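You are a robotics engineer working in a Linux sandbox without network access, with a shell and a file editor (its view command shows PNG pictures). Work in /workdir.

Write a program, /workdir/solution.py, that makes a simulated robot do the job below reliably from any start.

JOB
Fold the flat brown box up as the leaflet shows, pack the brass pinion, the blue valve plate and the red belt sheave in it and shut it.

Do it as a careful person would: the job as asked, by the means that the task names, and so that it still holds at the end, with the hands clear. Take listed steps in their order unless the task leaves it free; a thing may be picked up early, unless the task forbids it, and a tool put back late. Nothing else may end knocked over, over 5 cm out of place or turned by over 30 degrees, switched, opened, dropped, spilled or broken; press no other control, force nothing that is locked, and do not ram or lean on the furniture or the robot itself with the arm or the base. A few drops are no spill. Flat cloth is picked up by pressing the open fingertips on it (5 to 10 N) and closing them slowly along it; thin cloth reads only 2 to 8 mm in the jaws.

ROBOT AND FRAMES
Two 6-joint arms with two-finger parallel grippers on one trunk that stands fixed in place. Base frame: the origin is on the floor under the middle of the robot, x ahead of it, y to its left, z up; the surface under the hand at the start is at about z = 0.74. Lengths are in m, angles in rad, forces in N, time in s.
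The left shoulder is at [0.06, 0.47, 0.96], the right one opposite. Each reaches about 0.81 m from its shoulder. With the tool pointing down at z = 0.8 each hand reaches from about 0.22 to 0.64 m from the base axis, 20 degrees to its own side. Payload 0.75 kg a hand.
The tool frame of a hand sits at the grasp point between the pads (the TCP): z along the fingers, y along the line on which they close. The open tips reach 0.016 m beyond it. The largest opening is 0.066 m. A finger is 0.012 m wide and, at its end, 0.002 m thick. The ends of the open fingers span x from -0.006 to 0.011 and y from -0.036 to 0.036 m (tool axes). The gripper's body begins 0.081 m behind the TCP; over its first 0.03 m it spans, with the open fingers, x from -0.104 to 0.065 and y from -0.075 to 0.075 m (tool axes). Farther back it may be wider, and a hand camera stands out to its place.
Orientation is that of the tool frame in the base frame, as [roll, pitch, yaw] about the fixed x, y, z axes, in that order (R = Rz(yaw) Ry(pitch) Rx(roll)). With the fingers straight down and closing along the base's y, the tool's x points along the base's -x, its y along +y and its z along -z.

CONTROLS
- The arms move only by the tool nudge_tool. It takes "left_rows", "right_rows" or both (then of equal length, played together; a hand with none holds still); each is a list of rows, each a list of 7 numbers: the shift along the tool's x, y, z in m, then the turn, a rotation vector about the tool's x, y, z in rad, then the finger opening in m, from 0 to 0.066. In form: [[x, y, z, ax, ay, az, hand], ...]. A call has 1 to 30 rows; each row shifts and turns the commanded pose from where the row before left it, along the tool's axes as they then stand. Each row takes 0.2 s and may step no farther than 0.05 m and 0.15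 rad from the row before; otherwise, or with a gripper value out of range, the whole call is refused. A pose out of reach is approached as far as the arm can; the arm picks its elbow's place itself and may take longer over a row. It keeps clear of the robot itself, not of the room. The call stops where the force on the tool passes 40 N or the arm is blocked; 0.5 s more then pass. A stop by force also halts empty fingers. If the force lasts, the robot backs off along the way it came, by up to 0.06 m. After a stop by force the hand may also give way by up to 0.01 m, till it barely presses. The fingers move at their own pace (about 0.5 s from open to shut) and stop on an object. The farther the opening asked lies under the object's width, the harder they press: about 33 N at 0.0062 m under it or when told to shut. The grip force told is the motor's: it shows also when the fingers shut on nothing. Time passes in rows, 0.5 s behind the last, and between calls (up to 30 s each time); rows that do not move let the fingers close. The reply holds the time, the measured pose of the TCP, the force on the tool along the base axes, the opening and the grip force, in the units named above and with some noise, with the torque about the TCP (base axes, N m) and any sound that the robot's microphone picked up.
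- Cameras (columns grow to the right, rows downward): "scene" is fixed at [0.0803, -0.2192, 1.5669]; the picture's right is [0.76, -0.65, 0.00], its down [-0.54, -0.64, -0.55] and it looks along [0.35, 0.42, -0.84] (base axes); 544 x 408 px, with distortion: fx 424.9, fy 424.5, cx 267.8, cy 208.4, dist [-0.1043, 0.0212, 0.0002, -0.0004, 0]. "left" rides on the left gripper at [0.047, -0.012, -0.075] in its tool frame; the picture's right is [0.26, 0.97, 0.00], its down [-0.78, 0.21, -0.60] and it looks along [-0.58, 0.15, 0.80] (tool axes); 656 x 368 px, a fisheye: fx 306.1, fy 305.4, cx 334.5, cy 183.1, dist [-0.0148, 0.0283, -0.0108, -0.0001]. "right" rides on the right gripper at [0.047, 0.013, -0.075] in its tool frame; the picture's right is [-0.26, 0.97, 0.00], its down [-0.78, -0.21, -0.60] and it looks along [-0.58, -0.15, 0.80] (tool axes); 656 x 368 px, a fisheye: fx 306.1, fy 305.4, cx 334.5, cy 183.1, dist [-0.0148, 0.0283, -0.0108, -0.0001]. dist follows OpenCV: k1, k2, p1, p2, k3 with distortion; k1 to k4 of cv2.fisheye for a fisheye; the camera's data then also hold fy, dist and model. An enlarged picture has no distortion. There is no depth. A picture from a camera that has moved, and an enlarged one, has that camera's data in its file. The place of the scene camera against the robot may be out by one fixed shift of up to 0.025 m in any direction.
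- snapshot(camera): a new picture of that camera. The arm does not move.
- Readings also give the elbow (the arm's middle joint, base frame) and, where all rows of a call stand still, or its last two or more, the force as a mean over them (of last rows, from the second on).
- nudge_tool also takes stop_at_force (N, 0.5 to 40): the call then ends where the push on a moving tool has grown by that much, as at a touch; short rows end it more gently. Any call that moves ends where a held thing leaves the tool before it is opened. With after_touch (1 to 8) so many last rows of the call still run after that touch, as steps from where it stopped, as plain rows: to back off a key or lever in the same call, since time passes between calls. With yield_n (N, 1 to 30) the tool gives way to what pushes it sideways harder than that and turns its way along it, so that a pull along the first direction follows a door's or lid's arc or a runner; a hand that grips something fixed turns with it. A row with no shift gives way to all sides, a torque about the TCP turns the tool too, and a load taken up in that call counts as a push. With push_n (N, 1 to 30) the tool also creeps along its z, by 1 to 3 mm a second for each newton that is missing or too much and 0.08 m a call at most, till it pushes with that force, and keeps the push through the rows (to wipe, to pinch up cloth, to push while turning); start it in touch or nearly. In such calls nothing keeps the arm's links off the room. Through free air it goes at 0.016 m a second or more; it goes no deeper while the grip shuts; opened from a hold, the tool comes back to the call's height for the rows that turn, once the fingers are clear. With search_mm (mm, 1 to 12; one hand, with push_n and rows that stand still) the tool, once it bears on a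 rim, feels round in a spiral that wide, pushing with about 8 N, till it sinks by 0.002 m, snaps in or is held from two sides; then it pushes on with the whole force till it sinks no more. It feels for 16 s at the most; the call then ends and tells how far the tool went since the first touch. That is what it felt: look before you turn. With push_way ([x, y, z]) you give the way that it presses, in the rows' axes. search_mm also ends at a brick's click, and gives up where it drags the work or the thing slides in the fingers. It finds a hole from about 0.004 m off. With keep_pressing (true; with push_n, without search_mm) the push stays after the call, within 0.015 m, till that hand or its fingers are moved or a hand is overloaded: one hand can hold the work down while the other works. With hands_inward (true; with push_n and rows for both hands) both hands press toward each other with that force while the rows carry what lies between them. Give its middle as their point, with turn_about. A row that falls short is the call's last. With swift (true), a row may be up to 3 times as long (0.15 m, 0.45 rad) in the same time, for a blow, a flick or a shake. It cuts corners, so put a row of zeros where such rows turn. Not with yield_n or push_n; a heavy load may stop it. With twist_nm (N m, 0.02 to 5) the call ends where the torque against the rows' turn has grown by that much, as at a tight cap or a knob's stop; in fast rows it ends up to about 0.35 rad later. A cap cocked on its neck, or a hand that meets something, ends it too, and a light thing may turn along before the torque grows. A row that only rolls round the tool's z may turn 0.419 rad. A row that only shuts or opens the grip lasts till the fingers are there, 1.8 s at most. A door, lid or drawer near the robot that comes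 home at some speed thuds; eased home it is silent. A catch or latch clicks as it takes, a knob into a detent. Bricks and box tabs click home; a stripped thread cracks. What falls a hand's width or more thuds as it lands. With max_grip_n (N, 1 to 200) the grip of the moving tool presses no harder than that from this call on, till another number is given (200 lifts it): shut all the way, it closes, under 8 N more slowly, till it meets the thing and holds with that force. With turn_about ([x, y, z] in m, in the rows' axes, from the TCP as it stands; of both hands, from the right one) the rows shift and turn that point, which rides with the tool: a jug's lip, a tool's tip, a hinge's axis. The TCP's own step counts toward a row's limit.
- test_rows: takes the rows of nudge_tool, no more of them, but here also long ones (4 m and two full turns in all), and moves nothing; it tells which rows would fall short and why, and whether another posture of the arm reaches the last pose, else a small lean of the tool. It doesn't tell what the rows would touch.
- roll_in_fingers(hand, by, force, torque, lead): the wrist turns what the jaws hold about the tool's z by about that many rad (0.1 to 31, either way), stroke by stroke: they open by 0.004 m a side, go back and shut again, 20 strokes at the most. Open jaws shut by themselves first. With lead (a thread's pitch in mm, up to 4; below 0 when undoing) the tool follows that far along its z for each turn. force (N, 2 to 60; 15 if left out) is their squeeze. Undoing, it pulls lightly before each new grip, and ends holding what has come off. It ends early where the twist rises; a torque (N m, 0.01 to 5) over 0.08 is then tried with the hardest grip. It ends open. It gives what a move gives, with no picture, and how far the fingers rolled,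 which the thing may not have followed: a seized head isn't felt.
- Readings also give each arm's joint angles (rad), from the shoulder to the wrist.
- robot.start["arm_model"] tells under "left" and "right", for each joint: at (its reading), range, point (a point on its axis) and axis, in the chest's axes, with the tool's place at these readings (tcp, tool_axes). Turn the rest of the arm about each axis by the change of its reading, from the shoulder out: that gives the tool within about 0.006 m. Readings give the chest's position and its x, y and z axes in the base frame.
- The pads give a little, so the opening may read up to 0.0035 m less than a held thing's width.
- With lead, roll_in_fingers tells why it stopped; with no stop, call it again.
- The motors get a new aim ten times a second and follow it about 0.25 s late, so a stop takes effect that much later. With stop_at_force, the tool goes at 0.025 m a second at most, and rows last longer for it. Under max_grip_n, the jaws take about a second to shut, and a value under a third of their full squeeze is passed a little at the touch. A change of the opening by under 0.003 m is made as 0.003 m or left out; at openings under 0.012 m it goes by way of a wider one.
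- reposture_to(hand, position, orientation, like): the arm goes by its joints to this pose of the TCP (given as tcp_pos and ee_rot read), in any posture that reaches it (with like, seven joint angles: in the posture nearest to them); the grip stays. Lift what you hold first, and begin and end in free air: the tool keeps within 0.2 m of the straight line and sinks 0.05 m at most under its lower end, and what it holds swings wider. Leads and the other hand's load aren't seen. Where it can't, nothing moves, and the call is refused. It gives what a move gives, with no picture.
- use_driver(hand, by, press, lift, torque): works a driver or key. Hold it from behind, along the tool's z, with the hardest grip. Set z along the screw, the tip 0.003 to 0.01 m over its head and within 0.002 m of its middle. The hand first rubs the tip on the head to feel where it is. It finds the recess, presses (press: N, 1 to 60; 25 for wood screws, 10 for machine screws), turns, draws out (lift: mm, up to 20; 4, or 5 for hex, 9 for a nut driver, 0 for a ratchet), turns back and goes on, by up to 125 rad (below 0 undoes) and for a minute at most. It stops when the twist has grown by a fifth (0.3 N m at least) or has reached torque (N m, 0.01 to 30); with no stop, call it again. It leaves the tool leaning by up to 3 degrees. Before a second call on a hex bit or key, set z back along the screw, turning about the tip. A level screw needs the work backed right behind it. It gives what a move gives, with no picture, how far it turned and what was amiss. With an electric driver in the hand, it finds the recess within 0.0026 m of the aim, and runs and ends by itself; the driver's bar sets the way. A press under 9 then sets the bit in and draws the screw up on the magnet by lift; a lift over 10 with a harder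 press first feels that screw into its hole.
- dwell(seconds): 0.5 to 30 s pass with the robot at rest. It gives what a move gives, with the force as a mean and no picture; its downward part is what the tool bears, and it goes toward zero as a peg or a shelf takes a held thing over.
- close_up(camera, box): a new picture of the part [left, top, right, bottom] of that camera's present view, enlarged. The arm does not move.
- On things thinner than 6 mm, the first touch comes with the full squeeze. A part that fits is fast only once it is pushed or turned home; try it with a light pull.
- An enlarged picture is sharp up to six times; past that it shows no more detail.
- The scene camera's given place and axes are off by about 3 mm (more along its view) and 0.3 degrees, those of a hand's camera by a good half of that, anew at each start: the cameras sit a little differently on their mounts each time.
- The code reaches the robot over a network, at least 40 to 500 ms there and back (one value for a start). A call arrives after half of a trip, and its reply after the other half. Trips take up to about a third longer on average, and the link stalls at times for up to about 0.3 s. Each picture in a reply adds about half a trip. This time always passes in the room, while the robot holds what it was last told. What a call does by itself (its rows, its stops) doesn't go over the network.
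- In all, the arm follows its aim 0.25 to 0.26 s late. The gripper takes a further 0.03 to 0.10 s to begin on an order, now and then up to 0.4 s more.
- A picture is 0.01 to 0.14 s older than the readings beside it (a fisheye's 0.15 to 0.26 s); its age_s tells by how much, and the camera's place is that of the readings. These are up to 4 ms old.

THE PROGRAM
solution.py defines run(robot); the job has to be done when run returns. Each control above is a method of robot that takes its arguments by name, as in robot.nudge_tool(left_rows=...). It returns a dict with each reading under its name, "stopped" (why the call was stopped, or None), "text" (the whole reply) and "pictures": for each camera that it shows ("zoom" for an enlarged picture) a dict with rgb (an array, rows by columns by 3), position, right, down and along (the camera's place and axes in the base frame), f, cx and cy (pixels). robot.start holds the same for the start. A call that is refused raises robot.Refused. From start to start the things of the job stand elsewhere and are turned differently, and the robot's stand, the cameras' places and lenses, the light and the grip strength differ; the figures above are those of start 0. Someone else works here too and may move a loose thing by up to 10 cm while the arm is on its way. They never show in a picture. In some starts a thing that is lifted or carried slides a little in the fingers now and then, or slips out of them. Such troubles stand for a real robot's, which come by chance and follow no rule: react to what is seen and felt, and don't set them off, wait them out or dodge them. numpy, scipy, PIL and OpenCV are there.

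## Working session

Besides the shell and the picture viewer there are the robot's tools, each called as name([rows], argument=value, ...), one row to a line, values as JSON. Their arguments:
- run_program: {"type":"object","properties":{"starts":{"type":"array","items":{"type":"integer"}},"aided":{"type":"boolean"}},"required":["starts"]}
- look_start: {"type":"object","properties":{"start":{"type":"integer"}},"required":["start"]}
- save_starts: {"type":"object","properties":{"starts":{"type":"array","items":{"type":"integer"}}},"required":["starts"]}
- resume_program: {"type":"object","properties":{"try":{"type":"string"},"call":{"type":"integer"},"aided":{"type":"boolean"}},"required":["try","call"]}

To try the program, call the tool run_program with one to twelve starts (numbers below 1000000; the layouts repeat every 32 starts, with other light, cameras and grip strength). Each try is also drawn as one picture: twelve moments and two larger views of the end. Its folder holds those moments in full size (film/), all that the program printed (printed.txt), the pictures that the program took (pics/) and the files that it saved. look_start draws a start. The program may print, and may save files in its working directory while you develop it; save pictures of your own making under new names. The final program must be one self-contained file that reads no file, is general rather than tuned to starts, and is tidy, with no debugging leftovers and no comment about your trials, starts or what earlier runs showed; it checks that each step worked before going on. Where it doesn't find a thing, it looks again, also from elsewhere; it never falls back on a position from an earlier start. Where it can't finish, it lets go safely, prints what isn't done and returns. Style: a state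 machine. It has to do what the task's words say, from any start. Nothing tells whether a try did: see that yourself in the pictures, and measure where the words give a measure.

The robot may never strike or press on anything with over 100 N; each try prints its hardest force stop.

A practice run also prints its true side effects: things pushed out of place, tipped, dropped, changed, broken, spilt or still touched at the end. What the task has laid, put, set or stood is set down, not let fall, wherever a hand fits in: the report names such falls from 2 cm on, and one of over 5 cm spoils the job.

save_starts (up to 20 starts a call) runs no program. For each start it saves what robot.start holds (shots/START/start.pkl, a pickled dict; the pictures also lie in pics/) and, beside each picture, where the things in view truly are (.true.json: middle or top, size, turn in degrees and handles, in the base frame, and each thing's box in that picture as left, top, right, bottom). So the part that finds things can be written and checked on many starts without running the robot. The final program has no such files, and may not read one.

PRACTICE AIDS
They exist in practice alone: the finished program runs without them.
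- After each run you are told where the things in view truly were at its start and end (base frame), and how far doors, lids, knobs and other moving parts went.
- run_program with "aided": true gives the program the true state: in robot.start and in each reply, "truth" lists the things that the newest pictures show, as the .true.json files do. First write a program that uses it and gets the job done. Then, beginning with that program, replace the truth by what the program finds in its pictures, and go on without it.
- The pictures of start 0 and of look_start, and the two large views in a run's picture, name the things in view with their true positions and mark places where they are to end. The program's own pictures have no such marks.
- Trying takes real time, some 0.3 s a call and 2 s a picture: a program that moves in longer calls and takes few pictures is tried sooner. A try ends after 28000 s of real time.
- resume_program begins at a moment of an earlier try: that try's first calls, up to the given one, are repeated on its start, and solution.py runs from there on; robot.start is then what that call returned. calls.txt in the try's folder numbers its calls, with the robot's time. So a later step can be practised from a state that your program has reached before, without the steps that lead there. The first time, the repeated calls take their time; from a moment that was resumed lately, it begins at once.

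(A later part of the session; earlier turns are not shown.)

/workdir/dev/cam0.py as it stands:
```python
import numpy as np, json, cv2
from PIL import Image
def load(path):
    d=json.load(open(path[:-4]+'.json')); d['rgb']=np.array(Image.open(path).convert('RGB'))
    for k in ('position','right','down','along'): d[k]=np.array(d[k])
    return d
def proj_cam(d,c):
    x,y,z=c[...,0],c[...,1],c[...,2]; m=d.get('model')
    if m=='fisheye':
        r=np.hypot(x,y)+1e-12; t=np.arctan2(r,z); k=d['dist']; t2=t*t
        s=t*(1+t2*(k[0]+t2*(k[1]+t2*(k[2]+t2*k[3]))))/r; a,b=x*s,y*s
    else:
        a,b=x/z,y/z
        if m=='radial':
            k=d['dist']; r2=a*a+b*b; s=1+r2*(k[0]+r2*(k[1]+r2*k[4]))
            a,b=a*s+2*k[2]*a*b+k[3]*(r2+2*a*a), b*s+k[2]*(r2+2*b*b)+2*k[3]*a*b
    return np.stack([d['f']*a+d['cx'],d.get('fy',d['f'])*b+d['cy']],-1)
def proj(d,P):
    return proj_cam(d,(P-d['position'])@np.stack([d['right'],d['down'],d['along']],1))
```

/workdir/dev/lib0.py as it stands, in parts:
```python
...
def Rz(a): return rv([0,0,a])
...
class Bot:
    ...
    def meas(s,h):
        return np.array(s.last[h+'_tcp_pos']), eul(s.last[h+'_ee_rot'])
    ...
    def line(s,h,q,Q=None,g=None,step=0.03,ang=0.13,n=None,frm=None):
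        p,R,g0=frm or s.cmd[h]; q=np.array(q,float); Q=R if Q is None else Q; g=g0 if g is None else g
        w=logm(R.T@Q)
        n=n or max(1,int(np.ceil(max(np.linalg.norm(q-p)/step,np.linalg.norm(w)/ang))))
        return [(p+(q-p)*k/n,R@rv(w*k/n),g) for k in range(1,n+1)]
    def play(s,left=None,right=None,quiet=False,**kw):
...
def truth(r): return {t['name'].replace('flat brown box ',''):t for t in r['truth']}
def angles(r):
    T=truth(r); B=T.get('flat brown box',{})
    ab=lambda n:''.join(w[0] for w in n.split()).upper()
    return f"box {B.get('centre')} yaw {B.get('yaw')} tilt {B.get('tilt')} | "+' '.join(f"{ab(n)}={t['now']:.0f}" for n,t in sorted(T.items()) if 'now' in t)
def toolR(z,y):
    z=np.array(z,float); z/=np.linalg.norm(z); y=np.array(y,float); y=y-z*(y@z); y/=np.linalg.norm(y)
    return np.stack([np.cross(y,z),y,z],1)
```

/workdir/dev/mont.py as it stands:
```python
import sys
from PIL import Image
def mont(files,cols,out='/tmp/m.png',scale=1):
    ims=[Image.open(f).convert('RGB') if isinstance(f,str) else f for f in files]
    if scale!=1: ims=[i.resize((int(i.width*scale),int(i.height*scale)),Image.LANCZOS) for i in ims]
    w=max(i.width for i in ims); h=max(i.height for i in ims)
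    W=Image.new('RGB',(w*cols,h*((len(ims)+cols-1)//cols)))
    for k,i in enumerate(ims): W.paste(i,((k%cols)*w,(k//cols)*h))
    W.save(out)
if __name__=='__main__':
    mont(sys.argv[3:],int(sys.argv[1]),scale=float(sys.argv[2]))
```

run_program(starts=[14], aided=true)

```text
start 14: the program ran to its end; ended at 46 s after 36 calls; force stops 0; side effects: sb box is still touched; sb box flap is still touched; picture: runs/006_start14/film.png
truly, at the start (base frame, m): flat brown box middle [0.419, 0.017, 0.741], turned -7.0 degrees; brass pinion middle [0.292, -0.276, 0.749], turned -168.0 degrees; flat brown box inside top [0.419, 0.019, 0.743], turned -7.0 degrees; blue valve plate middle [0.323, -0.189, 0.749], turned 29.0 degrees; red belt sheave middle [0.602, -0.138, 0.749], turned -168.0 degrees; flat brown box left back ear middle [0.319, 0.13, 0.741], turned to 0.0 degrees (shut 90.0, open 0.0); flat brown box left side middle [0.306, 0.032, 0.741], turned to 0.0 degrees (shut 90.0, open 0.0); flat brown box back wall middle [0.432, 0.116, 0.741], turned to -0.0 degrees (shut 90.0, open 0.0); flat brown box left lid wing middle [0.341, 0.225, 0.741], turned to 0.0 degrees (shut 90.0, open 0.0); flat brown box lid middle [0.444, 0.209, 0.741], turned to 0.0 degrees (shut 90.0, open 0.0); flat brown box left front ear middle [0.292, -0.069, 0.741], turned to -0.0 degrees (shut 90.0, open 0.0); flat brown box inner wall middle [0.399, -0.132, 0.741], turned to 0.0 degrees (shut 90.0, open 0.0); flat brown box front wall middle [0.406, -0.081, 0.741], turned to -0.0 degrees (shut 90.0, open 0.0); flat brown box right back ear middle [0.545, 0.1, 0.741], turned to 0.0 degrees (shut 90.0, open 0.0); flat brown box wall top middle [0.402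, -0.107, 0.741], turned to -0.0 degrees (shut 90.0, open 0.0); flat brown box right side middle [0.532, 0.002, 0.741], turned to 0.0 degrees (shut 90.0, open 0.0)
truly, at the end (base frame, m): flat brown box middle [0.423, -0.007, 0.741], turned -9.0 degrees; brass pinion middle [0.292, -0.276, 0.749], turned -168.0 degrees; flat brown box inside top [0.423, -0.005, 0.743], turned -9.0 degrees; blue valve plate middle [0.32, -0.199, 0.749], turned 19.0 degrees; red belt sheave middle [0.602, -0.138, 0.749], turned -168.0 degrees; flat brown box lid flap middle [0.467, 0.271, 0.758], turned to 4.3 degrees (shut 90.0, open 0.0); flat brown box back wall middle [0.439, 0.091, 0.742], turned to 0.3 degrees (shut 90.0, open 0.0); flat brown box right side middle [0.536, -0.025, 0.742], turned to 0.0 degrees (shut 90.0, open 0.0); flat brown box front wall middle [0.408, -0.105, 0.742], turned to 0.2 degrees (shut 90.0, open 0.0); flat brown box lid middle [0.453, 0.184, 0.748], turned to 5.1 degrees (shut 90.0, open 0.0); flat brown box left side middle [0.31, 0.011, 0.742], turned to 0.0 degrees (shut 90.0, open 0.0); flat brown box right back ear middle [0.551, 0.073, 0.742], turned to 0.0 degrees (shut 90.0, open 0.0); flat brown box wall top middle [0.404, -0.131, 0.742], turned to 0.1 degrees (shut 90.0, open 0.0); flat brown box left lid wing middle [0.351, 0.203, 0.749], turned to 0.0 degrees (shut 90.0, open 0.0); flat brown box left back ear middle [0.326, 0.108, 0.742], turned to 0.1 degrees (shut 90.0, open 0.0); flat brown box right front ear middle [0.52, -0.125, 0.742], turned to 0.0 degrees (shut 90.0, open 0.0)
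truly, parts that move: flat brown box left back ear turns from 90 (shut) to 0 (open) degrees: 0 at the start, 0 to 0.1 on the way, 0.1 at the end; flat brown box left side turns from 90 (shut) to 0 (open) degrees: 0 at the start, 0 to 0 on the way, 0 at the end; flat brown box back wall turns from 90 (shut) to 0 (open) degrees: -0 at the start, -0 to 0.3 on the way, 0.3 at the end; flat brown box left lid wing turns from 90 (shut) to 0 (open) degrees: 0 at the start, 0 to 0 on the way, 0 at the end; flat brown box lid turns from 90 (shut) to 0 (open) degrees: 0 at the start, 0 to 5.1 on the way, 5.1 at the end; flat brown box left front ear turns from 90 (shut) to 0 (open) degrees: -0 at the start, -0 to -0 on the way, 0 at the end; flat brown box inner wall turns from 90 (shut) to 0 (open) degrees: 0 at the start, 0 to 0 on the way, -0 at the end; flat brown box front wall turns from 90 (shut) to 0 (open) degrees: -0 at the start, -0 to 0.2 on the way, 0.2 at the end
019, 0.741] yaw -8.0 tilt 0 | BW=0 FW=0 IW=-0 LFE=0 LS=0 L=0 LF=-0 RBE=0 RFE=0 RS=0 WT=-0
t=33.9 left p=[0.4762 0.3306 0.7544] err_mm=[19.9 26.  11.9] rot_deg=[-0.9 -2.   4. ] F=[-0.5, 14.7, 15.4] w=0.0 q=[0.03, 0.703, 0.0, 1.803, 0.958, 0.89, -0.763]
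280 box [0.424, 0.014, 0.741] yaw -9.0 tilt 0 | BW=0 FW=0 IW=-0 LLW=0 LS=0 L=-0 LF=-0 RBE=0 RFE=0 RS=0 WT=-0
t=36.2 left p=[0.4761 0.3266 0.7542] err_mm=[20.4 27.  11.7] rot_deg=[-0.9 -2.   4.1] F=[-1.3, 12.1, 11.6] w=0.0 q=[0.04, 0.703, 0.0, 1.803, 0.963, 0.883, -0.754]
275 box [0.424, 0.01, 0.741] yaw -9.0 tilt 0 | BW=0 FW=0 IW=-0 LLW=0 LS=0 L=0 LF=-0 RBE=0 RFE=0 RS=0 WT=-0
t=37.5 left p=[0.476  0.322  0.7542] err_mm=[20.9 27.3 11.7] rot_deg=[-0.9 -2.1  4.1] F=[1.0, 15.1, 14.5] w=0.0 q=[0.051, 0.703, 0.0, 1.803, 0.97, 0.878, -0.752]
270 box [0.424, 0.005, 0.741] yaw -9.0 tilt 0 | BW=0 FW=0 IW=-0 LLW=0 LS=0 L=-0 LF=-0 RBE=0 RFE=0 RS=0 WT=-0
t=38.7 left p=[0.4767 0.3181 0.7544] err_mm=[22.2 28.4 11.9] rot_deg=[-0.9 -2.1  4.3] F=[1.9, 15.3, 14.3] w=0.0 q=[0.061, 0.703, 0.0, 1.803, 0.977, 0.871, -0.747]
265 box [0.423, 0.001, 0.741] yaw -9.0 tilt 0 | BW=0 FW=0 IW=-0 LLW=0 LS=0 L=-0 LF=-0 RBE=0 RFE=0 RS=0 WT=0
t=40.0 left p=[0.473  0.3109 0.7548] err_mm=[18.7 23.2  4.3] rot_deg=[-0.6 -1.6  3.6] F=[5.9, 12.2, 5.2] w=0.0 q=[0.08, 0.702, 0.0, 1.803, 0.967, 0.871, -0.726]
box [0.423, -0.006, 0.741] yaw -9.0 tilt 0 | BW=0 FW=0 LBE=0 LLW=0 LS=0 L=0 LF=-0 RBE=0 RFE=0 RS=0 WT=0
t=41.3 left p=[0.4692 0.3105 0.7547] err_mm=[15.2 24.8 -3.8] rot_deg=[ 0.  -0.7  3.5] F=[7.5, 11.9, -3.2] w=0.0 q=[0.084, 0.695, 0.0, 1.808, 0.949, 0.874, -0.703]
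box [0.423, -0.006, 0.741] yaw -9.0 tilt 0 | BW=0 FW=0 LBE=0 LLW=0 LS=0 L=0 LF=-0 RBE=0 RFE=0 RS=0 WT=0
t=42.5 left p=[0.4664 0.3103 0.7595] err_mm=[12.6 26.6 -7. ] rot_deg=[ 0.3 -0.3  3.3] F=[7.7, 12.8, -5.5] w=0.0 q=[0.087, 0.679, 0.0, 1.817, 0.935, 0.88, -0.684]
box [0.423, -0.006, 0.741] yaw -9.0 tilt 0 | BW=0 FW=0 LBE=0 LLW=0 LS=0 L=1 LF=1 RBE=0 RFE=0 RS=0 WT=0
t=43.8 left p=[0.4664 0.3093 0.7675] err_mm=[12.9 27.5 -7. ] rot_deg=[ 0.3 -0.3  3.3] F=[7.3, 12.6, -4.8] w=0.0 q=[0.091, 0.658, 0.0, 1.82, 0.923, 0.888, -0.663]
box [0.423, -0.007, 0.741] yaw -9.0 tilt 0 | BW=0 FW=0 LBE=0 LLW=0 LS=0 L=3 LF=3 RBE=0 RFE=0 RS=0 WT=0
t=45.0 left p=[0.4671 0.3078 0.7757] err_mm=[13.8 28.  -6.8] rot_deg=[ 0.3 -0.3  3.4] F=[6.2, 13.1, -4.0] w=0.0 q=[0.093, 0.639, 0.0, 1.82, 0.913, 0.899, -0.641]
box [0.423, -0.007, 0.741] yaw -9.0 tilt 0 | BW=0 FW=0 LBE=0 LLW=0 LS=0 L=5 LF=4 RBE=0 RFE=0 RS=0 WT=0
```

```bash
cd /workdir; cat runs/006*/printed.txt | cut -c1-125 | head -42; python3 dev/mont.py 3 0.8 $(ls runs/006*/pics/*.png | tail -n +4 )
```

```text
t=3.6 right p=[0.4219 0.0044 0.7907] err_mm=[ 3.7 -6.1 -4. ] rot_deg=[-0.8 -0.1 -0.5] F=[-5.8, -7.4, 3.0] w=0.04 q=[0.822, 0.
t=6.6 right p=[0.4253 0.011  0.7612] err_mm=[ 7.1  0.5 14.5] rot_deg=[ 0.5 -0.7 -0.7] F=[-5.7, -7.9, 14.5] w=0.04 q=[0.824, 0
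every row is in reach
t=10.0 left p=[0.4579 0.352  0.8732] err_mm=[-4.5 -2.2  0.7] rot_deg=[-0.6  0.4  0. ] F=[-8.7, 0.2, 0.6] w=0.0 q=[-0.017, 0.4
t=11.5 left p=[0.4636 0.3512 0.7862] err_mm=[ 1.2 -3.   3.7] rot_deg=[-0.9 -0.5  0.1] F=[2.1, 0.2, 1.8] w=0.0 q=[-0.017, 0.62
t=13.1 left p=[0.4611 0.3513 0.7698] err_mm=[-1.3 -2.9  2.3] rot_deg=[-0.8  0.2  0.2] F=[-4.1, 1.6, 3.6] w=0.0 q=[-0.017, 0.6
t=14.4 left p=[0.46   0.3508 0.7642] err_mm=[-2.4 -3.4  1.7] rot_deg=[-0.9  0.3  0.3] F=[-5.9, 0.6, 3.4] w=0.0 q=[-0.017, 0.6
t=15.7 left p=[0.46   0.3506 0.7596] err_mm=[-2.4 -3.6  2.1] rot_deg=[-0.9  0.3  0.1] F=[-6.1, 1.2, 4.0] w=0.0 q=[-0.017, 0.6
t=16.9 left p=[0.46   0.3505 0.7542] err_mm=[-2.4 -3.7  1.7] rot_deg=[-0.9  0.4  0.1] F=[-6.8, -0.2, 3.6] w=0.0 q=[-0.017, 0.
t=18.2 left p=[0.4602 0.3506 0.7538] err_mm=[-2.2 -3.6  6.3] rot_deg=[-1.3  0.  -0.1] F=[-9.2, 3.3, 14.1] w=0.0 q=[-0.019, 0.
t=19.5 left p=[0.4606 0.3506 0.7536] err_mm=[-1.8 -3.6 11.1] rot_deg=[-1.7  0.1 -0.1] F=[-13.7, 5.7, 22.4] w=0.0 q=[-0.023, 0
t=21.3 left p=[0.4606 0.3505 0.7536] err_mm=[-1.2  1.2 11.1] rot_deg=[-1.7  0.1 -0.1] F=[-11.6, 8.6, 21.8] w=0.0 q=[-0.023, 0
325 box [0.423, 0.024, 0.741] yaw -8.0 tilt 0 | BW=0 FW=0 IW=-0 LFE=0 LLW=0 LS=0 L=-0 LF=0 RFE=0 RS=0 WT=-0
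t=22.6 left p=[0.4606 0.3503 0.7536] err_mm=[-0.6  6.  11.1] rot_deg=[-1.8  0.1 -0.1] F=[-12.2, 10.6, 21.4] w=0.0 q=[-0.023, 
320 box [0.423, 0.024, 0.741] yaw -8.0 tilt 0 | BW=0 FW=0 IW=-0 LFE=0 LLW=0 LS=0 L=-0 LF=0 RFE=0 RS=0 WT=-0
t=23.9 left p=[0.461  0.3502 0.7538] err_mm=[ 0.4 10.9 11.3] rot_deg=[-1.9  0.2  0.3] F=[-10.5, 12.8, 23.3] w=0.0 q=[-0.021, 
315 box [0.423, 0.024, 0.741] yaw -8.0 tilt 0 | BW=0 FW=0 IW=-0 LFE=0 LLW=0 LS=0 L=-0 LF=0 RFE=0 RS=0 WT=-0
t=25.2 left p=[0.4634 0.3478 0.754 ] err_mm=[ 3.4 13.4 11.5] rot_deg=[-1.7 -0.2  0.9] F=[-8.6, 15.0, 21.9] w=0.0 q=[-0.016, 0
310 box [0.423, 0.024, 0.741] yaw -8.0 tilt 0 | BW=0 FW=0 IW=-0 LFE=0 LLW=0 LS=0 L=-0 LF=0 RFE=0 RS=0 WT=-0
t=26.4 left p=[0.4657 0.3456 0.754 ] err_mm=[ 6.3 16.2 11.5] rot_deg=[-1.5 -0.6  1.4] F=[-7.3, 14.2, 21.3] w=0.0 q=[-0.009, 0
305 box [0.423, 0.024, 0.741] yaw -8.0 tilt 0 | BW=0 FW=0 IW=-0 LFE=0 LLW=0 LS=0 L=-0 LF=0 RFE=0 RS=0 WT=-0
t=27.7 left p=[0.4675 0.3433 0.7542] err_mm=[ 8.7 18.9 11.7] rot_deg=[-1.5 -0.9  1.7] F=[-5.2, 15.4, 21.1] w=0.0 q=[-0.003, 0
300 box [0.423, 0.024, 0.741] yaw -8.0 tilt 0 | BW=0 FW=0 IW=-0 LFE=0 LLW=0 LS=0 L=-0 LF=0 RFE=0 RS=0 WT=-0
t=30.1 left p=[0.473  0.3413 0.7542] err_mm=[14.8 21.8 11.7] rot_deg=[-1.1 -1.8  3.3] F=[-1.7, 12.2, 15.7] w=0.0 q=[0.003, 0.
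295 box [0.423, 0.024, 0.741] yaw -8.0 tilt 0 | BW=0 FW=0 IW=-0 LFE=0 LS=0 L=-0 LF=-0 RFE=0 RLW=0 RS=0 WT=-0
t=31.3 left p=[0.4753 0.3405 0.7542] err_mm=[17.8 26.  11.7] rot_deg=[-0.9 -2.   3.7] F=[-1.0, 14.8, 16.2] w=0.0 q=[0.005, 0.
290 box [0.423, 0.024, 0.741] yaw -8.0 tilt 0 | BW=0 FW=0 IW=-0 LFE=0 LS=0 L=-0 LF=-0 RFE=0 RLW=0 RS=0 WT=-0
t=32.6 left p=[0.4766 0.3354 0.7543] err_mm=[19.7 25.8 11.8] rot_deg=[-0.9 -2.1  3.9] F=[-2.1, 11.9, 12.8] w=0.0 q=[0.019, 0.
285 box [0.424, 0.019, 0.741] yaw -8.0 tilt 0 | BW=0 FW=0 IW=-0 LFE=0 LS=0 L=0 LF=-0 RBE=0 RFE=0 RS=0 WT=-0
t=33.9 left p=[0.4762 0.3306 0.7544] err_mm=[19.9 26.  11.9] rot_deg=[-0.9 -2.   4. ] F=[-0.5, 14.7, 15.4] w=0.0 q=[0.03, 0.7
280 box [0.424, 0.014, 0.741] yaw -9.0 tilt 0 | BW=0 FW=0 IW=-0 LLW=0 LS=0 L=-0 LF=-0 RBE=0 RFE=0 RS=0 WT=-0
t=36.2 left p=[0.4761 0.3266 0.7542] err_mm=[20.4 27.  11.7] rot_deg=[-0.9 -2.   4.1] F=[-1.3, 12.1, 11.6] w=0.0 q=[0.04, 0.7
275 box [0.424, 0.01, 0.741] yaw -9.0 tilt 0 | BW=0 FW=0 IW=-0 LLW=0 LS=0 L=0 LF=-0 RBE=0 RFE=0 RS=0 WT=-0
t=37.5 left p=[0.476  0.322  0.7542] err_mm=[20.9 27.3 11.7] rot_deg=[-0.9 -2.1  4.1] F=[1.0, 15.1, 14.5] w=0.0 q=[0.051, 0.7
270 box [0.424, 0.005, 0.741] yaw -9.0 tilt 0 | BW=0 FW=0 IW=-0 LLW=0 LS=0 L=-0 LF=-0 RBE=0 RFE=0 RS=0 WT=-0
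t=38.7 left p=[0.4767 0.3181 0.7544] err_mm=[22.2 28.4 11.9] rot_deg=[-0.9 -2.1  4.3] F=[1.9, 15.3, 14.3] w=0.0 q=[0.061, 0.7
265 box [0.423, 0.001, 0.741] yaw -9.0 tilt 0 | BW=0 FW=0 IW=-0 LLW=0 LS=0 L=-0 LF=-0 RBE=0 RFE=0 RS=0 WT=0
t=40.0 left p=[0.473  0.3109 0.7548] err_mm=[18.7 23.2  4.3] rot_deg=[-0.6 -1.6  3.6] F=[5.9, 12.2, 5.2] w=0.0 q=[0.08, 0.702
box [0.423, -0.006, 0.741] yaw -9.0 tilt 0 | BW=0 FW=0 LBE=0 LLW=0 LS=0 L=0 LF=-0 RBE=0 RFE=0 RS=0 WT=0
t=41.3 left p=[0.4692 0.3105 0.7547] err_mm=[15.2 24.8 -3.8] rot_deg=[ 0.  -0.7  3.5] F=[7.5, 11.9, -3.2] w=0.0 q=[0.084, 0.6
box [0.423, -0.006, 0.741] yaw -9.0 tilt 0 | BW=0 FW=0 LBE=0 LLW=0 LS=0 L=0 LF=-0 RBE=0 RFE=0 RS=0 WT=0
t=42.5 left p=[0.4664 0.3103 0.7595] err_mm=[12.6 26.6 -7. ] rot_deg=[ 0.3 -0.3  3.3] F=[7.7, 12.8, -5.5] w=0.0 q=[0.087, 0.6
```

View /tmp/m.png

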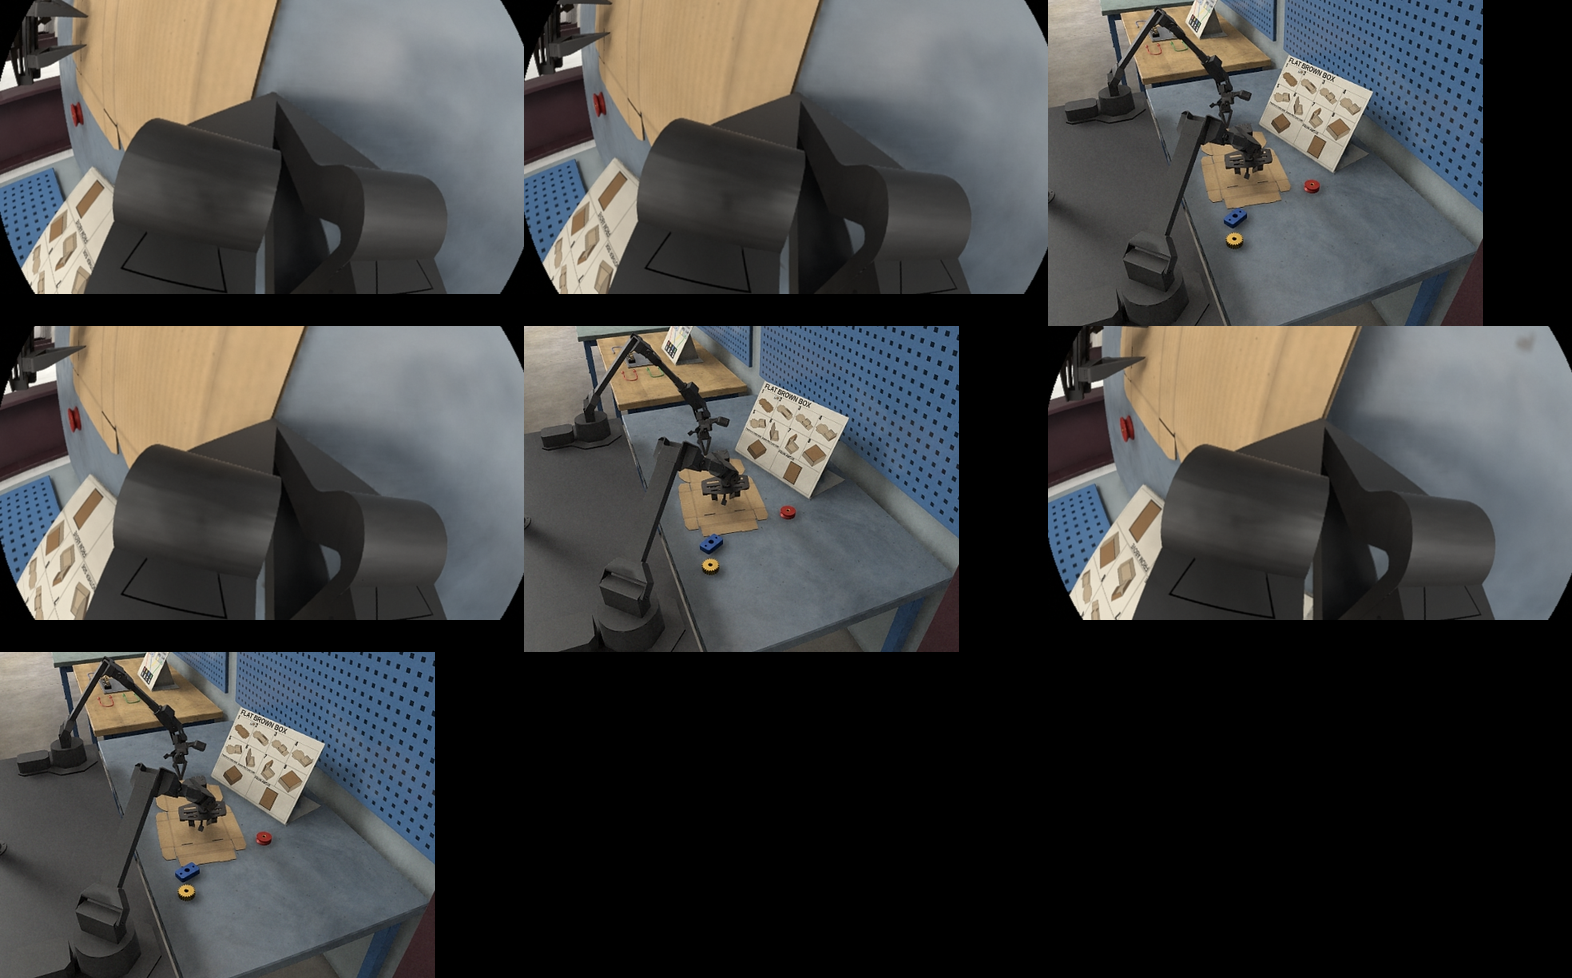

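```bash
cd /workdir; ls . dev runs; tail -12 runs/006*/calls.txt; python3 - <<'E'
import os
for gl in ('osmesa','egl'):
    print(gl, os.system(f'MUJOCO_GL={gl} python3 -c "import mujoco; m=mujoco.MjModel.from_xml_string(\'<mujoco/>\'); r=mujoco.Renderer(m,64,64); print(r.render().shape)" 2>&1 | tail -1'))
E
```

```text
.:
dev
pics
runs
shots
solution.py
start0

dev:
cam0.py
lib0.py
mont.py

runs:
002_start2
003_start2
004_start2
005_start14
006_start14
25 34.3 s snapshot
26 34.8 s snapshot
27 36.2 s nudge_tool
28 37.5 s nudge_tool
29 38.7 s nudge_tool
30 40.0 s nudge_tool
31 41.3 s nudge_tool
32 42.5 s nudge_tool
33 43.8 s nudge_tool
34 45.0 s nudge_tool
35 45.4 s snapshot
36 46.0 s snapshot
AttributeError: 'NoneType' object has no attribute 'glGetError'
AttributeError: 'NoneType' object has no attribute 'eglQueryString'
osmesa 0
egl 0
```

```bash
cd /workdir; cat dev/lib0.py dev/cam0.py - > solution.py <<'E'
def run(robot):
    b=Bot(robot); T=truth(robot.start); B=T['flat brown box']; c=np.array(B['centre']); c[2]=0.74; a=np.radians(B['yaw']); A=Rz(a)
    W=lambda u,v,w: c+A@np.array([u,v,w])/1000
    def tcp(tip,R,g,side=0): return tip-R@np.array([0.002,side*(g/2+0.001),0.016])
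    def tip(h,g,side):
        p,R=b.meas(h); return np.round(A.T@(p+R@np.array([0.002,side*(g/2+0.001),0.016])-c)*1000,1)
    R=toolR(A@[0.3,0.5,-1],A@[-1,0,0])
    b.play(right=b.line('right',tcp(W(0,-55,40),R,0),R,0.0))
    r=b.play(right=b.line('right',tcp(W(0,-55,-8),R,0),step=0.005))
    R=toolR(A@[-0.2,-0.4,-1],A@[1,0,0]); g=0.066
    def go(u,w,v=40,**k):
        r=b.play(left=b.line('left',tcp(W(u,v,w),R,g,1),R,g,**k),quiet=True); print((round(u),round(w)),tip('left',g,1),r['left_contact_force'],angles(r).split('|')[0],truth(r).get('right side',{}).get('now')); return r
    go(155,100); go(155,20); go(155,-10,step=0.005)
    w0=tip('left',g,1)[2]
    go(155,w0+1)
    robot.snapshot(camera='left'); robot.snapshot(camera='scene')
    for u in (145,135,130,125): go(u,w0+1,n=3)
    for th in (10,20,30,40,50,60): go(91.5+33*np.cos(np.radians(th)),w0+4+45*np.sin(np.radians(th)),n=2)
    robot.snapshot(camera='left'); robot.snapshot(camera='scene')
    go(150,w0+45,n=6)
    go(150,w0+12)
    for u in (120,105,95,85):
        go(u,w0+12 if u>100 else w0+25,n=5); go(150,w0+12,n=5)
    for u in (70,60,45):
        go(110,w0+25); go(u,w0+22,n=8); robot.snapshot(camera='left'); go(140,w0+25,n=8)
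    for k in range(2):
        r=robot.dwell(seconds=10); print(angles(r))
    robot.snapshot(camera='left'); robot.snapshot(camera='scene')
E
```

```text
(no output)
```

run_program(starts=[7], aided=true)

```text
start 7: the program ran to its end; ended at 78 s after 46 calls; force stops 0; side effects: sb box is still touched; picture: runs/007_start7/film.png
truly, at the start (base frame, m): flat brown box middle [0.348, 0.102, 0.741], turned 3.0 degrees; brass pinion middle [0.541, -0.043, 0.749], turned 1.0 degrees; flat brown box inside top [0.348, 0.104, 0.743], turned 3.0 degrees; blue valve plate middle [0.525, -0.208, 0.749], turned -43.0 degrees; red belt sheave middle [0.427, -0.156, 0.749], turned -140.0 degrees; flat brown box back wall middle [0.342, 0.201, 0.741], turned to -0.0 degrees (shut 90.0, open 0.0); flat brown box left side middle [0.234, 0.096, 0.741], turned to 0.0 degrees (shut 90.0, open 0.0); flat brown box front wall middle [0.354, 0.003, 0.741], turned to -0.0 degrees (shut 90.0, open 0.0); flat brown box inner wall middle [0.357, -0.048, 0.741], turned to 0.0 degrees (shut 90.0, open 0.0); flat brown box right side middle [0.462, 0.109, 0.741], turned to 0.0 degrees (shut 90.0, open 0.0); flat brown box left back ear middle [0.229, 0.194, 0.741], turned to 0.0 degrees (shut 90.0, open 0.0); flat brown box wall top middle [0.355, -0.023, 0.741], turned to -0.0 degrees (shut 90.0, open 0.0); flat brown box right back ear middle [0.456, 0.207, 0.741], turned to 0.0 degrees (shut 90.0, open 0.0); flat brown box left front ear middle [0.24, -0.006, 0.741], turned to -0.0 degrees (shut 90.0, open 0.0); flat brown box right front ear middle [0.468, 0.007, 0.741], turned to -0.0 degrees (shut 90.0, open 0.0); flat brown box lid middle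 [0.337, 0.295, 0.741], turned to 0.0 degrees (shut 90.0, open 0.0)
truly, at the end (base frame, m): flat brown box middle [0.345, 0.109, 0.741], turned 7.0 degrees; brass pinion middle [0.541, -0.043, 0.749], turned 1.0 degrees; flat brown box inside top [0.345, 0.111, 0.743], turned 7.0 degrees; blue valve plate middle [0.525, -0.208, 0.749], turned -43.0 degrees; red belt sheave middle [0.427, -0.156, 0.749], turned -140.0 degrees; flat brown box front wall middle [0.357, 0.01, 0.742], turned to 0.0 degrees (shut 90.0, open 0.0); flat brown box right side middle [0.459, 0.123, 0.741], turned to -0.0 degrees (shut 90.0, open 0.0); flat brown box wall top middle [0.36, -0.015, 0.742], turned to -0.0 degrees (shut 90.0, open 0.0); flat brown box right back ear middle [0.446, 0.221, 0.742], turned to 0.0 degrees (shut 90.0, open 0.0); flat brown box inner wall middle [0.363, -0.04, 0.742], turned to -0.0 degrees (shut 90.0, open 0.0); flat brown box left front ear middle [0.244, -0.006, 0.742], turned to 0.0 degrees (shut 90.0, open 0.0); flat brown box right front ear middle [0.471, 0.022, 0.742], turned to 0.0 degrees (shut 90.0, open 0.0); flat brown box left side middle [0.232, 0.095, 0.742], turned to 0.0 degrees (shut 90.0, open 0.0); flat brown box back wall middle [0.333, 0.208, 0.741], turned to -0.0 degrees (shut 90.0, open 0.0); flat brown box right lid wing middle [0.425, 0.316, 0.742], turned to 0.0 degrees (shut 90.0, open 0.0); flat brown box left back ear middle [0.22, 0.193, 0.742], turned to 0.0 degrees (shut 90.0, open 0.0)
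truly, parts that move: flat brown box back wall turns from 90 (shut) to 0 (open) degrees: -0 at the start, -0 to -0 on the way, -0 at the end; flat brown box left side turns from 90 (shut) to 0 (open) degrees: 0 at the start, 0 to 0 on the way, 0 at the end; flat brown box front wall turns from 90 (shut) to 0 (open) degrees: -0 at the start, -0 to -0 on the way, 0 at the end; flat brown box inner wall turns from 90 (shut) to 0 (open) degrees: 0 at the start, 0 to 0 on the way, -0 at the end; flat brown box right side turns from 90 (shut) to 0 (open) degrees: 0 at the start, 0 to 0 on the way, -0 at the end; flat brown box left back ear turns from 90 (shut) to 0 (open) degrees: 0 at the start, 0 to 0 on the way, 0 at the end; flat brown box wall top turns from 90 (shut) to 0 (open) degrees: -0 at the start, -0 to -0 on the way, -0 at the end; flat brown box right back ear turns from 90 (shut) to 0 (open) degrees: 0 at the start, 0 to 0 on the way, 0 at the end
0.109, 0.741] yaw 7.0 tilt 0  -0.0
(123, 24) [122.5  39.4  17.5] [7.6, -4.4, -5.1] box [0.345, 0.109, 0.741] yaw 7.0 tilt 0  -0.0
(120, 32) [120.5  40.4  25. ] [8.6, -4.7, -5.1] box [0.345, 0.109, 0.741] yaw 7.0 tilt 0  -0.0
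(117, 38) [117.6  40.9  32. ] [8.4, -3.7, -4.0] box [0.345, 0.109, 0.741] yaw 7.0 tilt 0  -0.0
(113, 44) [113.8  40.5  37.1] [9.0, -4.0, -4.1] box [0.345, 0.109, 0.741] yaw 7.0 tilt 0  -0.0
(108, 48) [108.7  40.5  41.8] [8.4, -4.4, -3.7] box [0.345, 0.109, 0.741] yaw 7.0 tilt 0  -0.0
(150, 50) [145.8  38.3  52.2] [-8.9, 5.4, 1.5] box [0.345, 0.109, 0.741] yaw 7.0 tilt 0  -0.0
(150, 17) [147.4  37.9  19.5] [-6.1, 3.3, 2.2] box [0.345, 0.109, 0.741] yaw 7.0 tilt 0  -0.0
(120, 17) [119.9  41.5  10.3] [8.7, -4.7, -5.2] box [0.345, 0.109, 0.741] yaw 7.0 tilt 0  -0.0
(150, 17) [145.9  37.9  19.3] [-9.4, 5.3, 2.1] box [0.345, 0.109, 0.741] yaw 7.0 tilt 0  -0.0
(105, 17) [105.4  42.1  10.7] [8.0, -5.1, -4.5] box [0.345, 0.109, 0.741] yaw 7.0 tilt 0  -0.0
(150, 17) [145.9  38.4  19.2] [-9.0, 4.7, 2.8] box [0.345, 0.109, 0.741] yaw 7.0 tilt 0  -0.0
(95, 30) [95.2 41.1 24.2] [7.1, -4.9, -4.8] box [0.345, 0.109, 0.741] yaw 7.0 tilt 0  -0.0
(150, 17) [145.3  38.3  19.6] [-8.1, 3.7, 2.4] box [0.345, 0.109, 0.741] yaw 7.0 tilt 0  -0.0
(85, 30) [85.4 41.3 24.9] [6.7, -4.5, -5.0] box [0.345, 0.109, 0.741] yaw 7.0 tilt 0  -0.0
(150, 17) [144.9  37.8  19.5] [-8.4, 4.6, 1.8] box [0.345, 0.109, 0.741] yaw 7.0 tilt 0  -0.0
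(110, 30) [108.9  40.3  23.9] [7.6, -4.3, -3.8] box [0.345, 0.109, 0.741] yaw 7.0 tilt 0  -0.0
(70, 27) [69.8 41.1 21.7] [7.1, -5.1, -4.2] box [0.345, 0.109, 0.741] yaw 7.0 tilt 0  -0.0
(140, 30) [134.1  37.8  31.2] [-8.2, 3.9, 1.3] box [0.345, 0.109, 0.741] yaw 7.0 tilt 0  -0.0
(110, 30) [108.8  41.7  23.4] [9.1, -6.1, -3.4] box [0.345, 0.109, 0.741] yaw 7.0 tilt 0  -0.0
(60, 27) [60.  40.3 22.5] [7.1, -4.6, -3.5] box [0.345, 0.109, 0.741] yaw 7.0 tilt 0  -0.0
(140, 30) [134.6  38.8  31. ] [-8.1, 3.3, 2.1] box [0.345, 0.109, 0.741] yaw 7.0 tilt 0  -0.0
(110, 30) [109.3  40.7  22.7] [8.3, -5.8, -3.6] box [0.345, 0.109, 0.741] yaw 7.0 tilt 0  -0.0
(45, 27) [45.9 40.5 22.8] [7.5, -4.9, -4.1] box [0.345, 0.109, 0.741] yaw 7.0 tilt 0  -0.0
(140, 30) [135.1  37.8  31.4] [-8.7, 3.9, 1.9] box [0.345, 0.109, 0.741] yaw 7.0 tilt 0  -0.0
box [0.345, 0.109, 0.741] yaw 7.0 tilt 0 | BW=-0 FW=0 IW=-0 LBE=0 LFE=0 LS=0 RBE=0 RFE=0 RLW=0 RS=-0 WT=-0
box [0.345, 0.109, 0.741] yaw 7.0 tilt 0 | BW=-0 FW=0 IW=-0 LBE=0 LFE=0 LS=0 RBE=0 RFE=0 RLW=0 RS=-0 WT=-0
```

```bash
cd /workdir; cat runs/007*/printed.txt | cut -c1-125 | head -24; python3 dev/mont.py 3 0.7 $(ls runs/007*/pics/*.png | tail -n +4 )
```

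```text
t=3.2 right p=[0.3487 0.036  0.7952] err_mm=[ 1.7 -5.7  0.5] rot_deg=[-0.8  0.  -0.7] F=[-5.0, -7.1, 2.4] w=0.0 q=[1.051, 0.7
t=5.8 right p=[0.3527 0.0433 0.7579] err_mm=[ 5.7  1.6 11.2] rot_deg=[ 0.4 -0.5 -0.5] F=[-4.8, -8.3, 9.2] w=0.0 q=[1.051, 0.8
(155, 100) [151.6  40.3 101.3] [-8.7, 4.7, 0.0] box [0.351, 0.107, 0.742] yaw 4.0 tilt 0  0.0
(155, 20) [156.4  36.5  27. ] [0.8, -0.3, 2.5] box [0.351, 0.107, 0.742] yaw 4.0 tilt 0  0.0
(155, -10) [156.6  37.5   5.1] [-10.5, 7.4, 16.8] box [0.351, 0.107, 0.741] yaw 4.0 tilt 0  0.0
(155, 6) [155.9  37.6   5.3] [1.5, -0.8, 0.9] box [0.351, 0.107, 0.741] yaw 4.0 tilt 0  0.0
(145, 6) [150.6  40.6   5.3] [10.3, -6.0, -0.5] box [0.351, 0.107, 0.741] yaw 4.0 tilt 0  0.0
(135, 6) [141.8  43.    5.2] [9.7, -3.6, -2.0] box [0.35, 0.108, 0.742] yaw 4.0 tilt 0  0.0
(130, 6) [138.   44.7   5.4] [11.2, -3.3, -1.4] box [0.348, 0.108, 0.741] yaw 5.0 tilt 0  -0.0
(125, 6) [135.1  45.5   5.4] [11.6, -3.5, -1.8] box [0.345, 0.109, 0.741] yaw 7.0 tilt 0  -0.0
(124, 17) [123.5  38.9   9.7] [8.8, -4.4, -4.7] box [0.345, 0.109, 0.741] yaw 7.0 tilt 0  -0.0
(123, 24) [122.5  39.4  17.5] [7.6, -4.4, -5.1] box [0.345, 0.109, 0.741] yaw 7.0 tilt 0  -0.0
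(120, 32) [120.5  40.4  25. ] [8.6, -4.7, -5.1] box [0.345, 0.109, 0.741] yaw 7.0 tilt 0  -0.0
(117, 38) [117.6  40.9  32. ] [8.4, -3.7, -4.0] box [0.345, 0.109, 0.741] yaw 7.0 tilt 0  -0.0
(113, 44) [113.8  40.5  37.1] [9.0, -4.0, -4.1] box [0.345, 0.109, 0.741] yaw 7.0 tilt 0  -0.0
(108, 48) [108.7  40.5  41.8] [8.4, -4.4, -3.7] box [0.345, 0.109, 0.741] yaw 7.0 tilt 0  -0.0
(150, 50) [145.8  38.3  52.2] [-8.9, 5.4, 1.5] box [0.345, 0.109, 0.741] yaw 7.0 tilt 0  -0.0
(150, 17) [147.4  37.9  19.5] [-6.1, 3.3, 2.2] box [0.345, 0.109, 0.741] yaw 7.0 tilt 0  -0.0
(120, 17) [119.9  41.5  10.3] [8.7, -4.7, -5.2] box [0.345, 0.109, 0.741] yaw 7.0 tilt 0  -0.0
(150, 17) [145.9  37.9  19.3] [-9.4, 5.3, 2.1] box [0.345, 0.109, 0.741] yaw 7.0 tilt 0  -0.0
(105, 17) [105.4  42.1  10.7] [8.0, -5.1, -4.5] box [0.345, 0.109, 0.741] yaw 7.0 tilt 0  -0.0
(150, 17) [145.9  38.4  19.2] [-9.0, 4.7, 2.8] box [0.345, 0.109, 0.741] yaw 7.0 tilt 0  -0.0
(95, 30) [95.2 41.1 24.2] [7.1, -4.9, -4.8] box [0.345, 0.109, 0.741] yaw 7.0 tilt 0  -0.0
(150, 17) [145.3  38.3  19.6] [-8.1, 3.7, 2.4] box [0.345, 0.109, 0.741] yaw 7.0 tilt 0  -0.0
```

View /tmp/m.png

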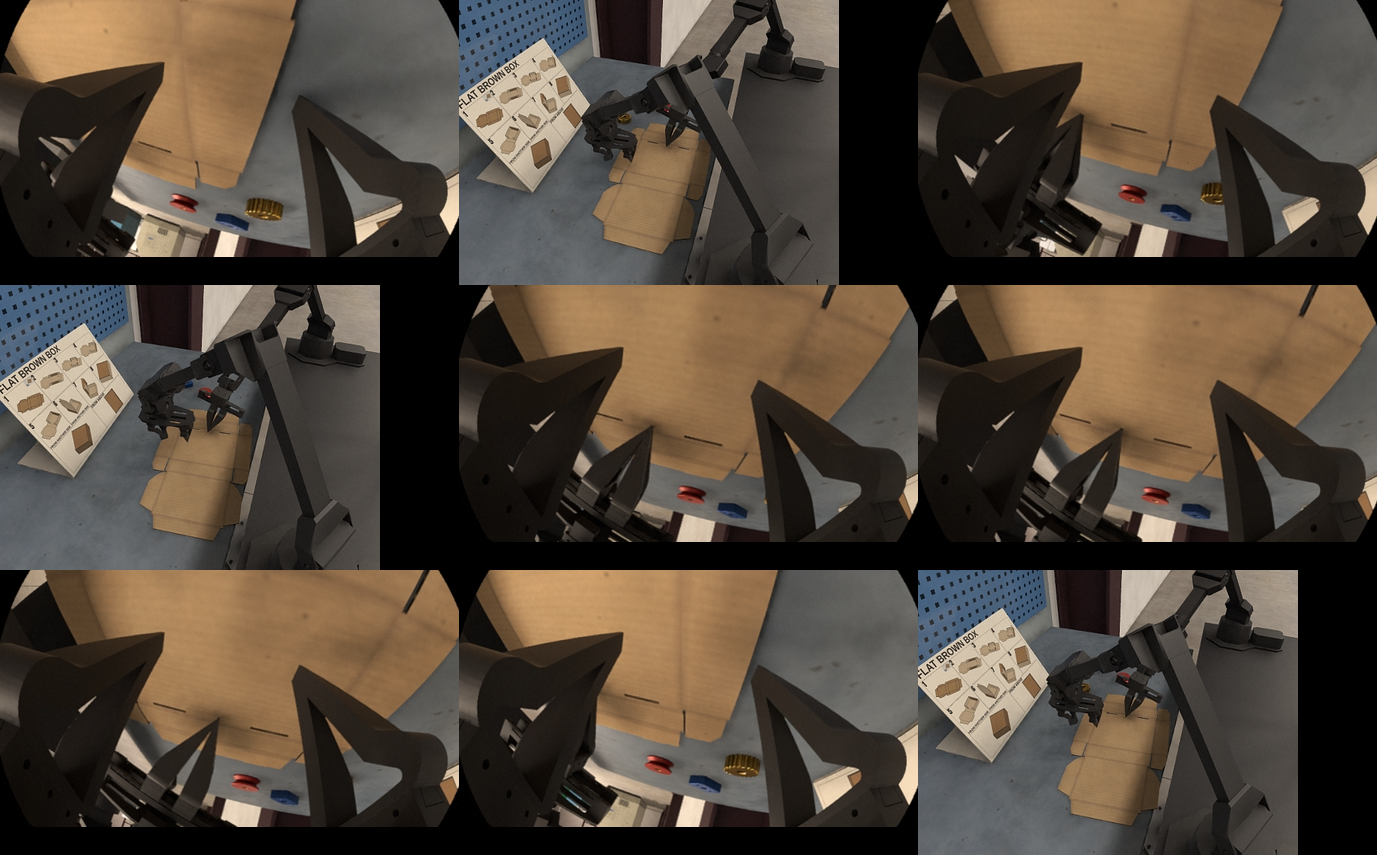

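```bash
cd /workdir; cat dev/lib0.py dev/cam0.py - > solution.py <<'E'
def run(robot):
    b=Bot(robot); T=truth(robot.start); B=T['flat brown box']; c=np.array(B['centre']); c[2]=0.74; a=np.radians(B['yaw']); A=Rz(a)
    W=lambda u,v,w: c+A@np.array([u,v,w])/1000
    def tcp(tip,R,g,side=0): return tip-R@np.array([0.002,side*(g/2+0.001),0.016])
    def tip(h,g,side):
        p,R=b.meas(h); return np.round(A.T@(p+R@np.array([0.002,side*(g/2+0.001),0.016])-c)*1000,1)
    R=toolR(A@[0.3,0.5,-1],A@[-0.86,0.51,0])
    b.play(right=b.line('right',tcp(W(-20,-20,40),R,0),R,0.06))
    r=b.play(right=b.line('right',tcp(W(-20,-20,-14),R,0),step=0.005))
    R=toolR(A@[-0.3,-0.3,-1],A@[1,0,0]); g=0.066
    def go(u,w,v=-15,**k):
        r=b.play(left=b.line('left',tcp(W(u,v,w),R,g,1),R,g,**k),quiet=True); print((round(u),round(w)),tip('left',g,1),r['left_contact_force'],r['right_contact_force'],angles(r).split('|')[0],truth(r).get('right side',{}).get('now')); return r
    go(155,100); go(155,20); go(155,-10,step=0.005)
    w0=tip('left',g,1)[2]
    go(155,w0+1)
    for u in (140,130,125,120): go(u,w0+1,n=3)
    robot.snapshot(camera='left'); robot.snapshot(camera='scene')
    for w in (3,5,7,9,12,15,20,25,30): go(118-w*0.3,w0+w,n=2)
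    robot.snapshot(camera='left'); robot.snapshot(camera='scene')
E
```

```text
(no output)
```

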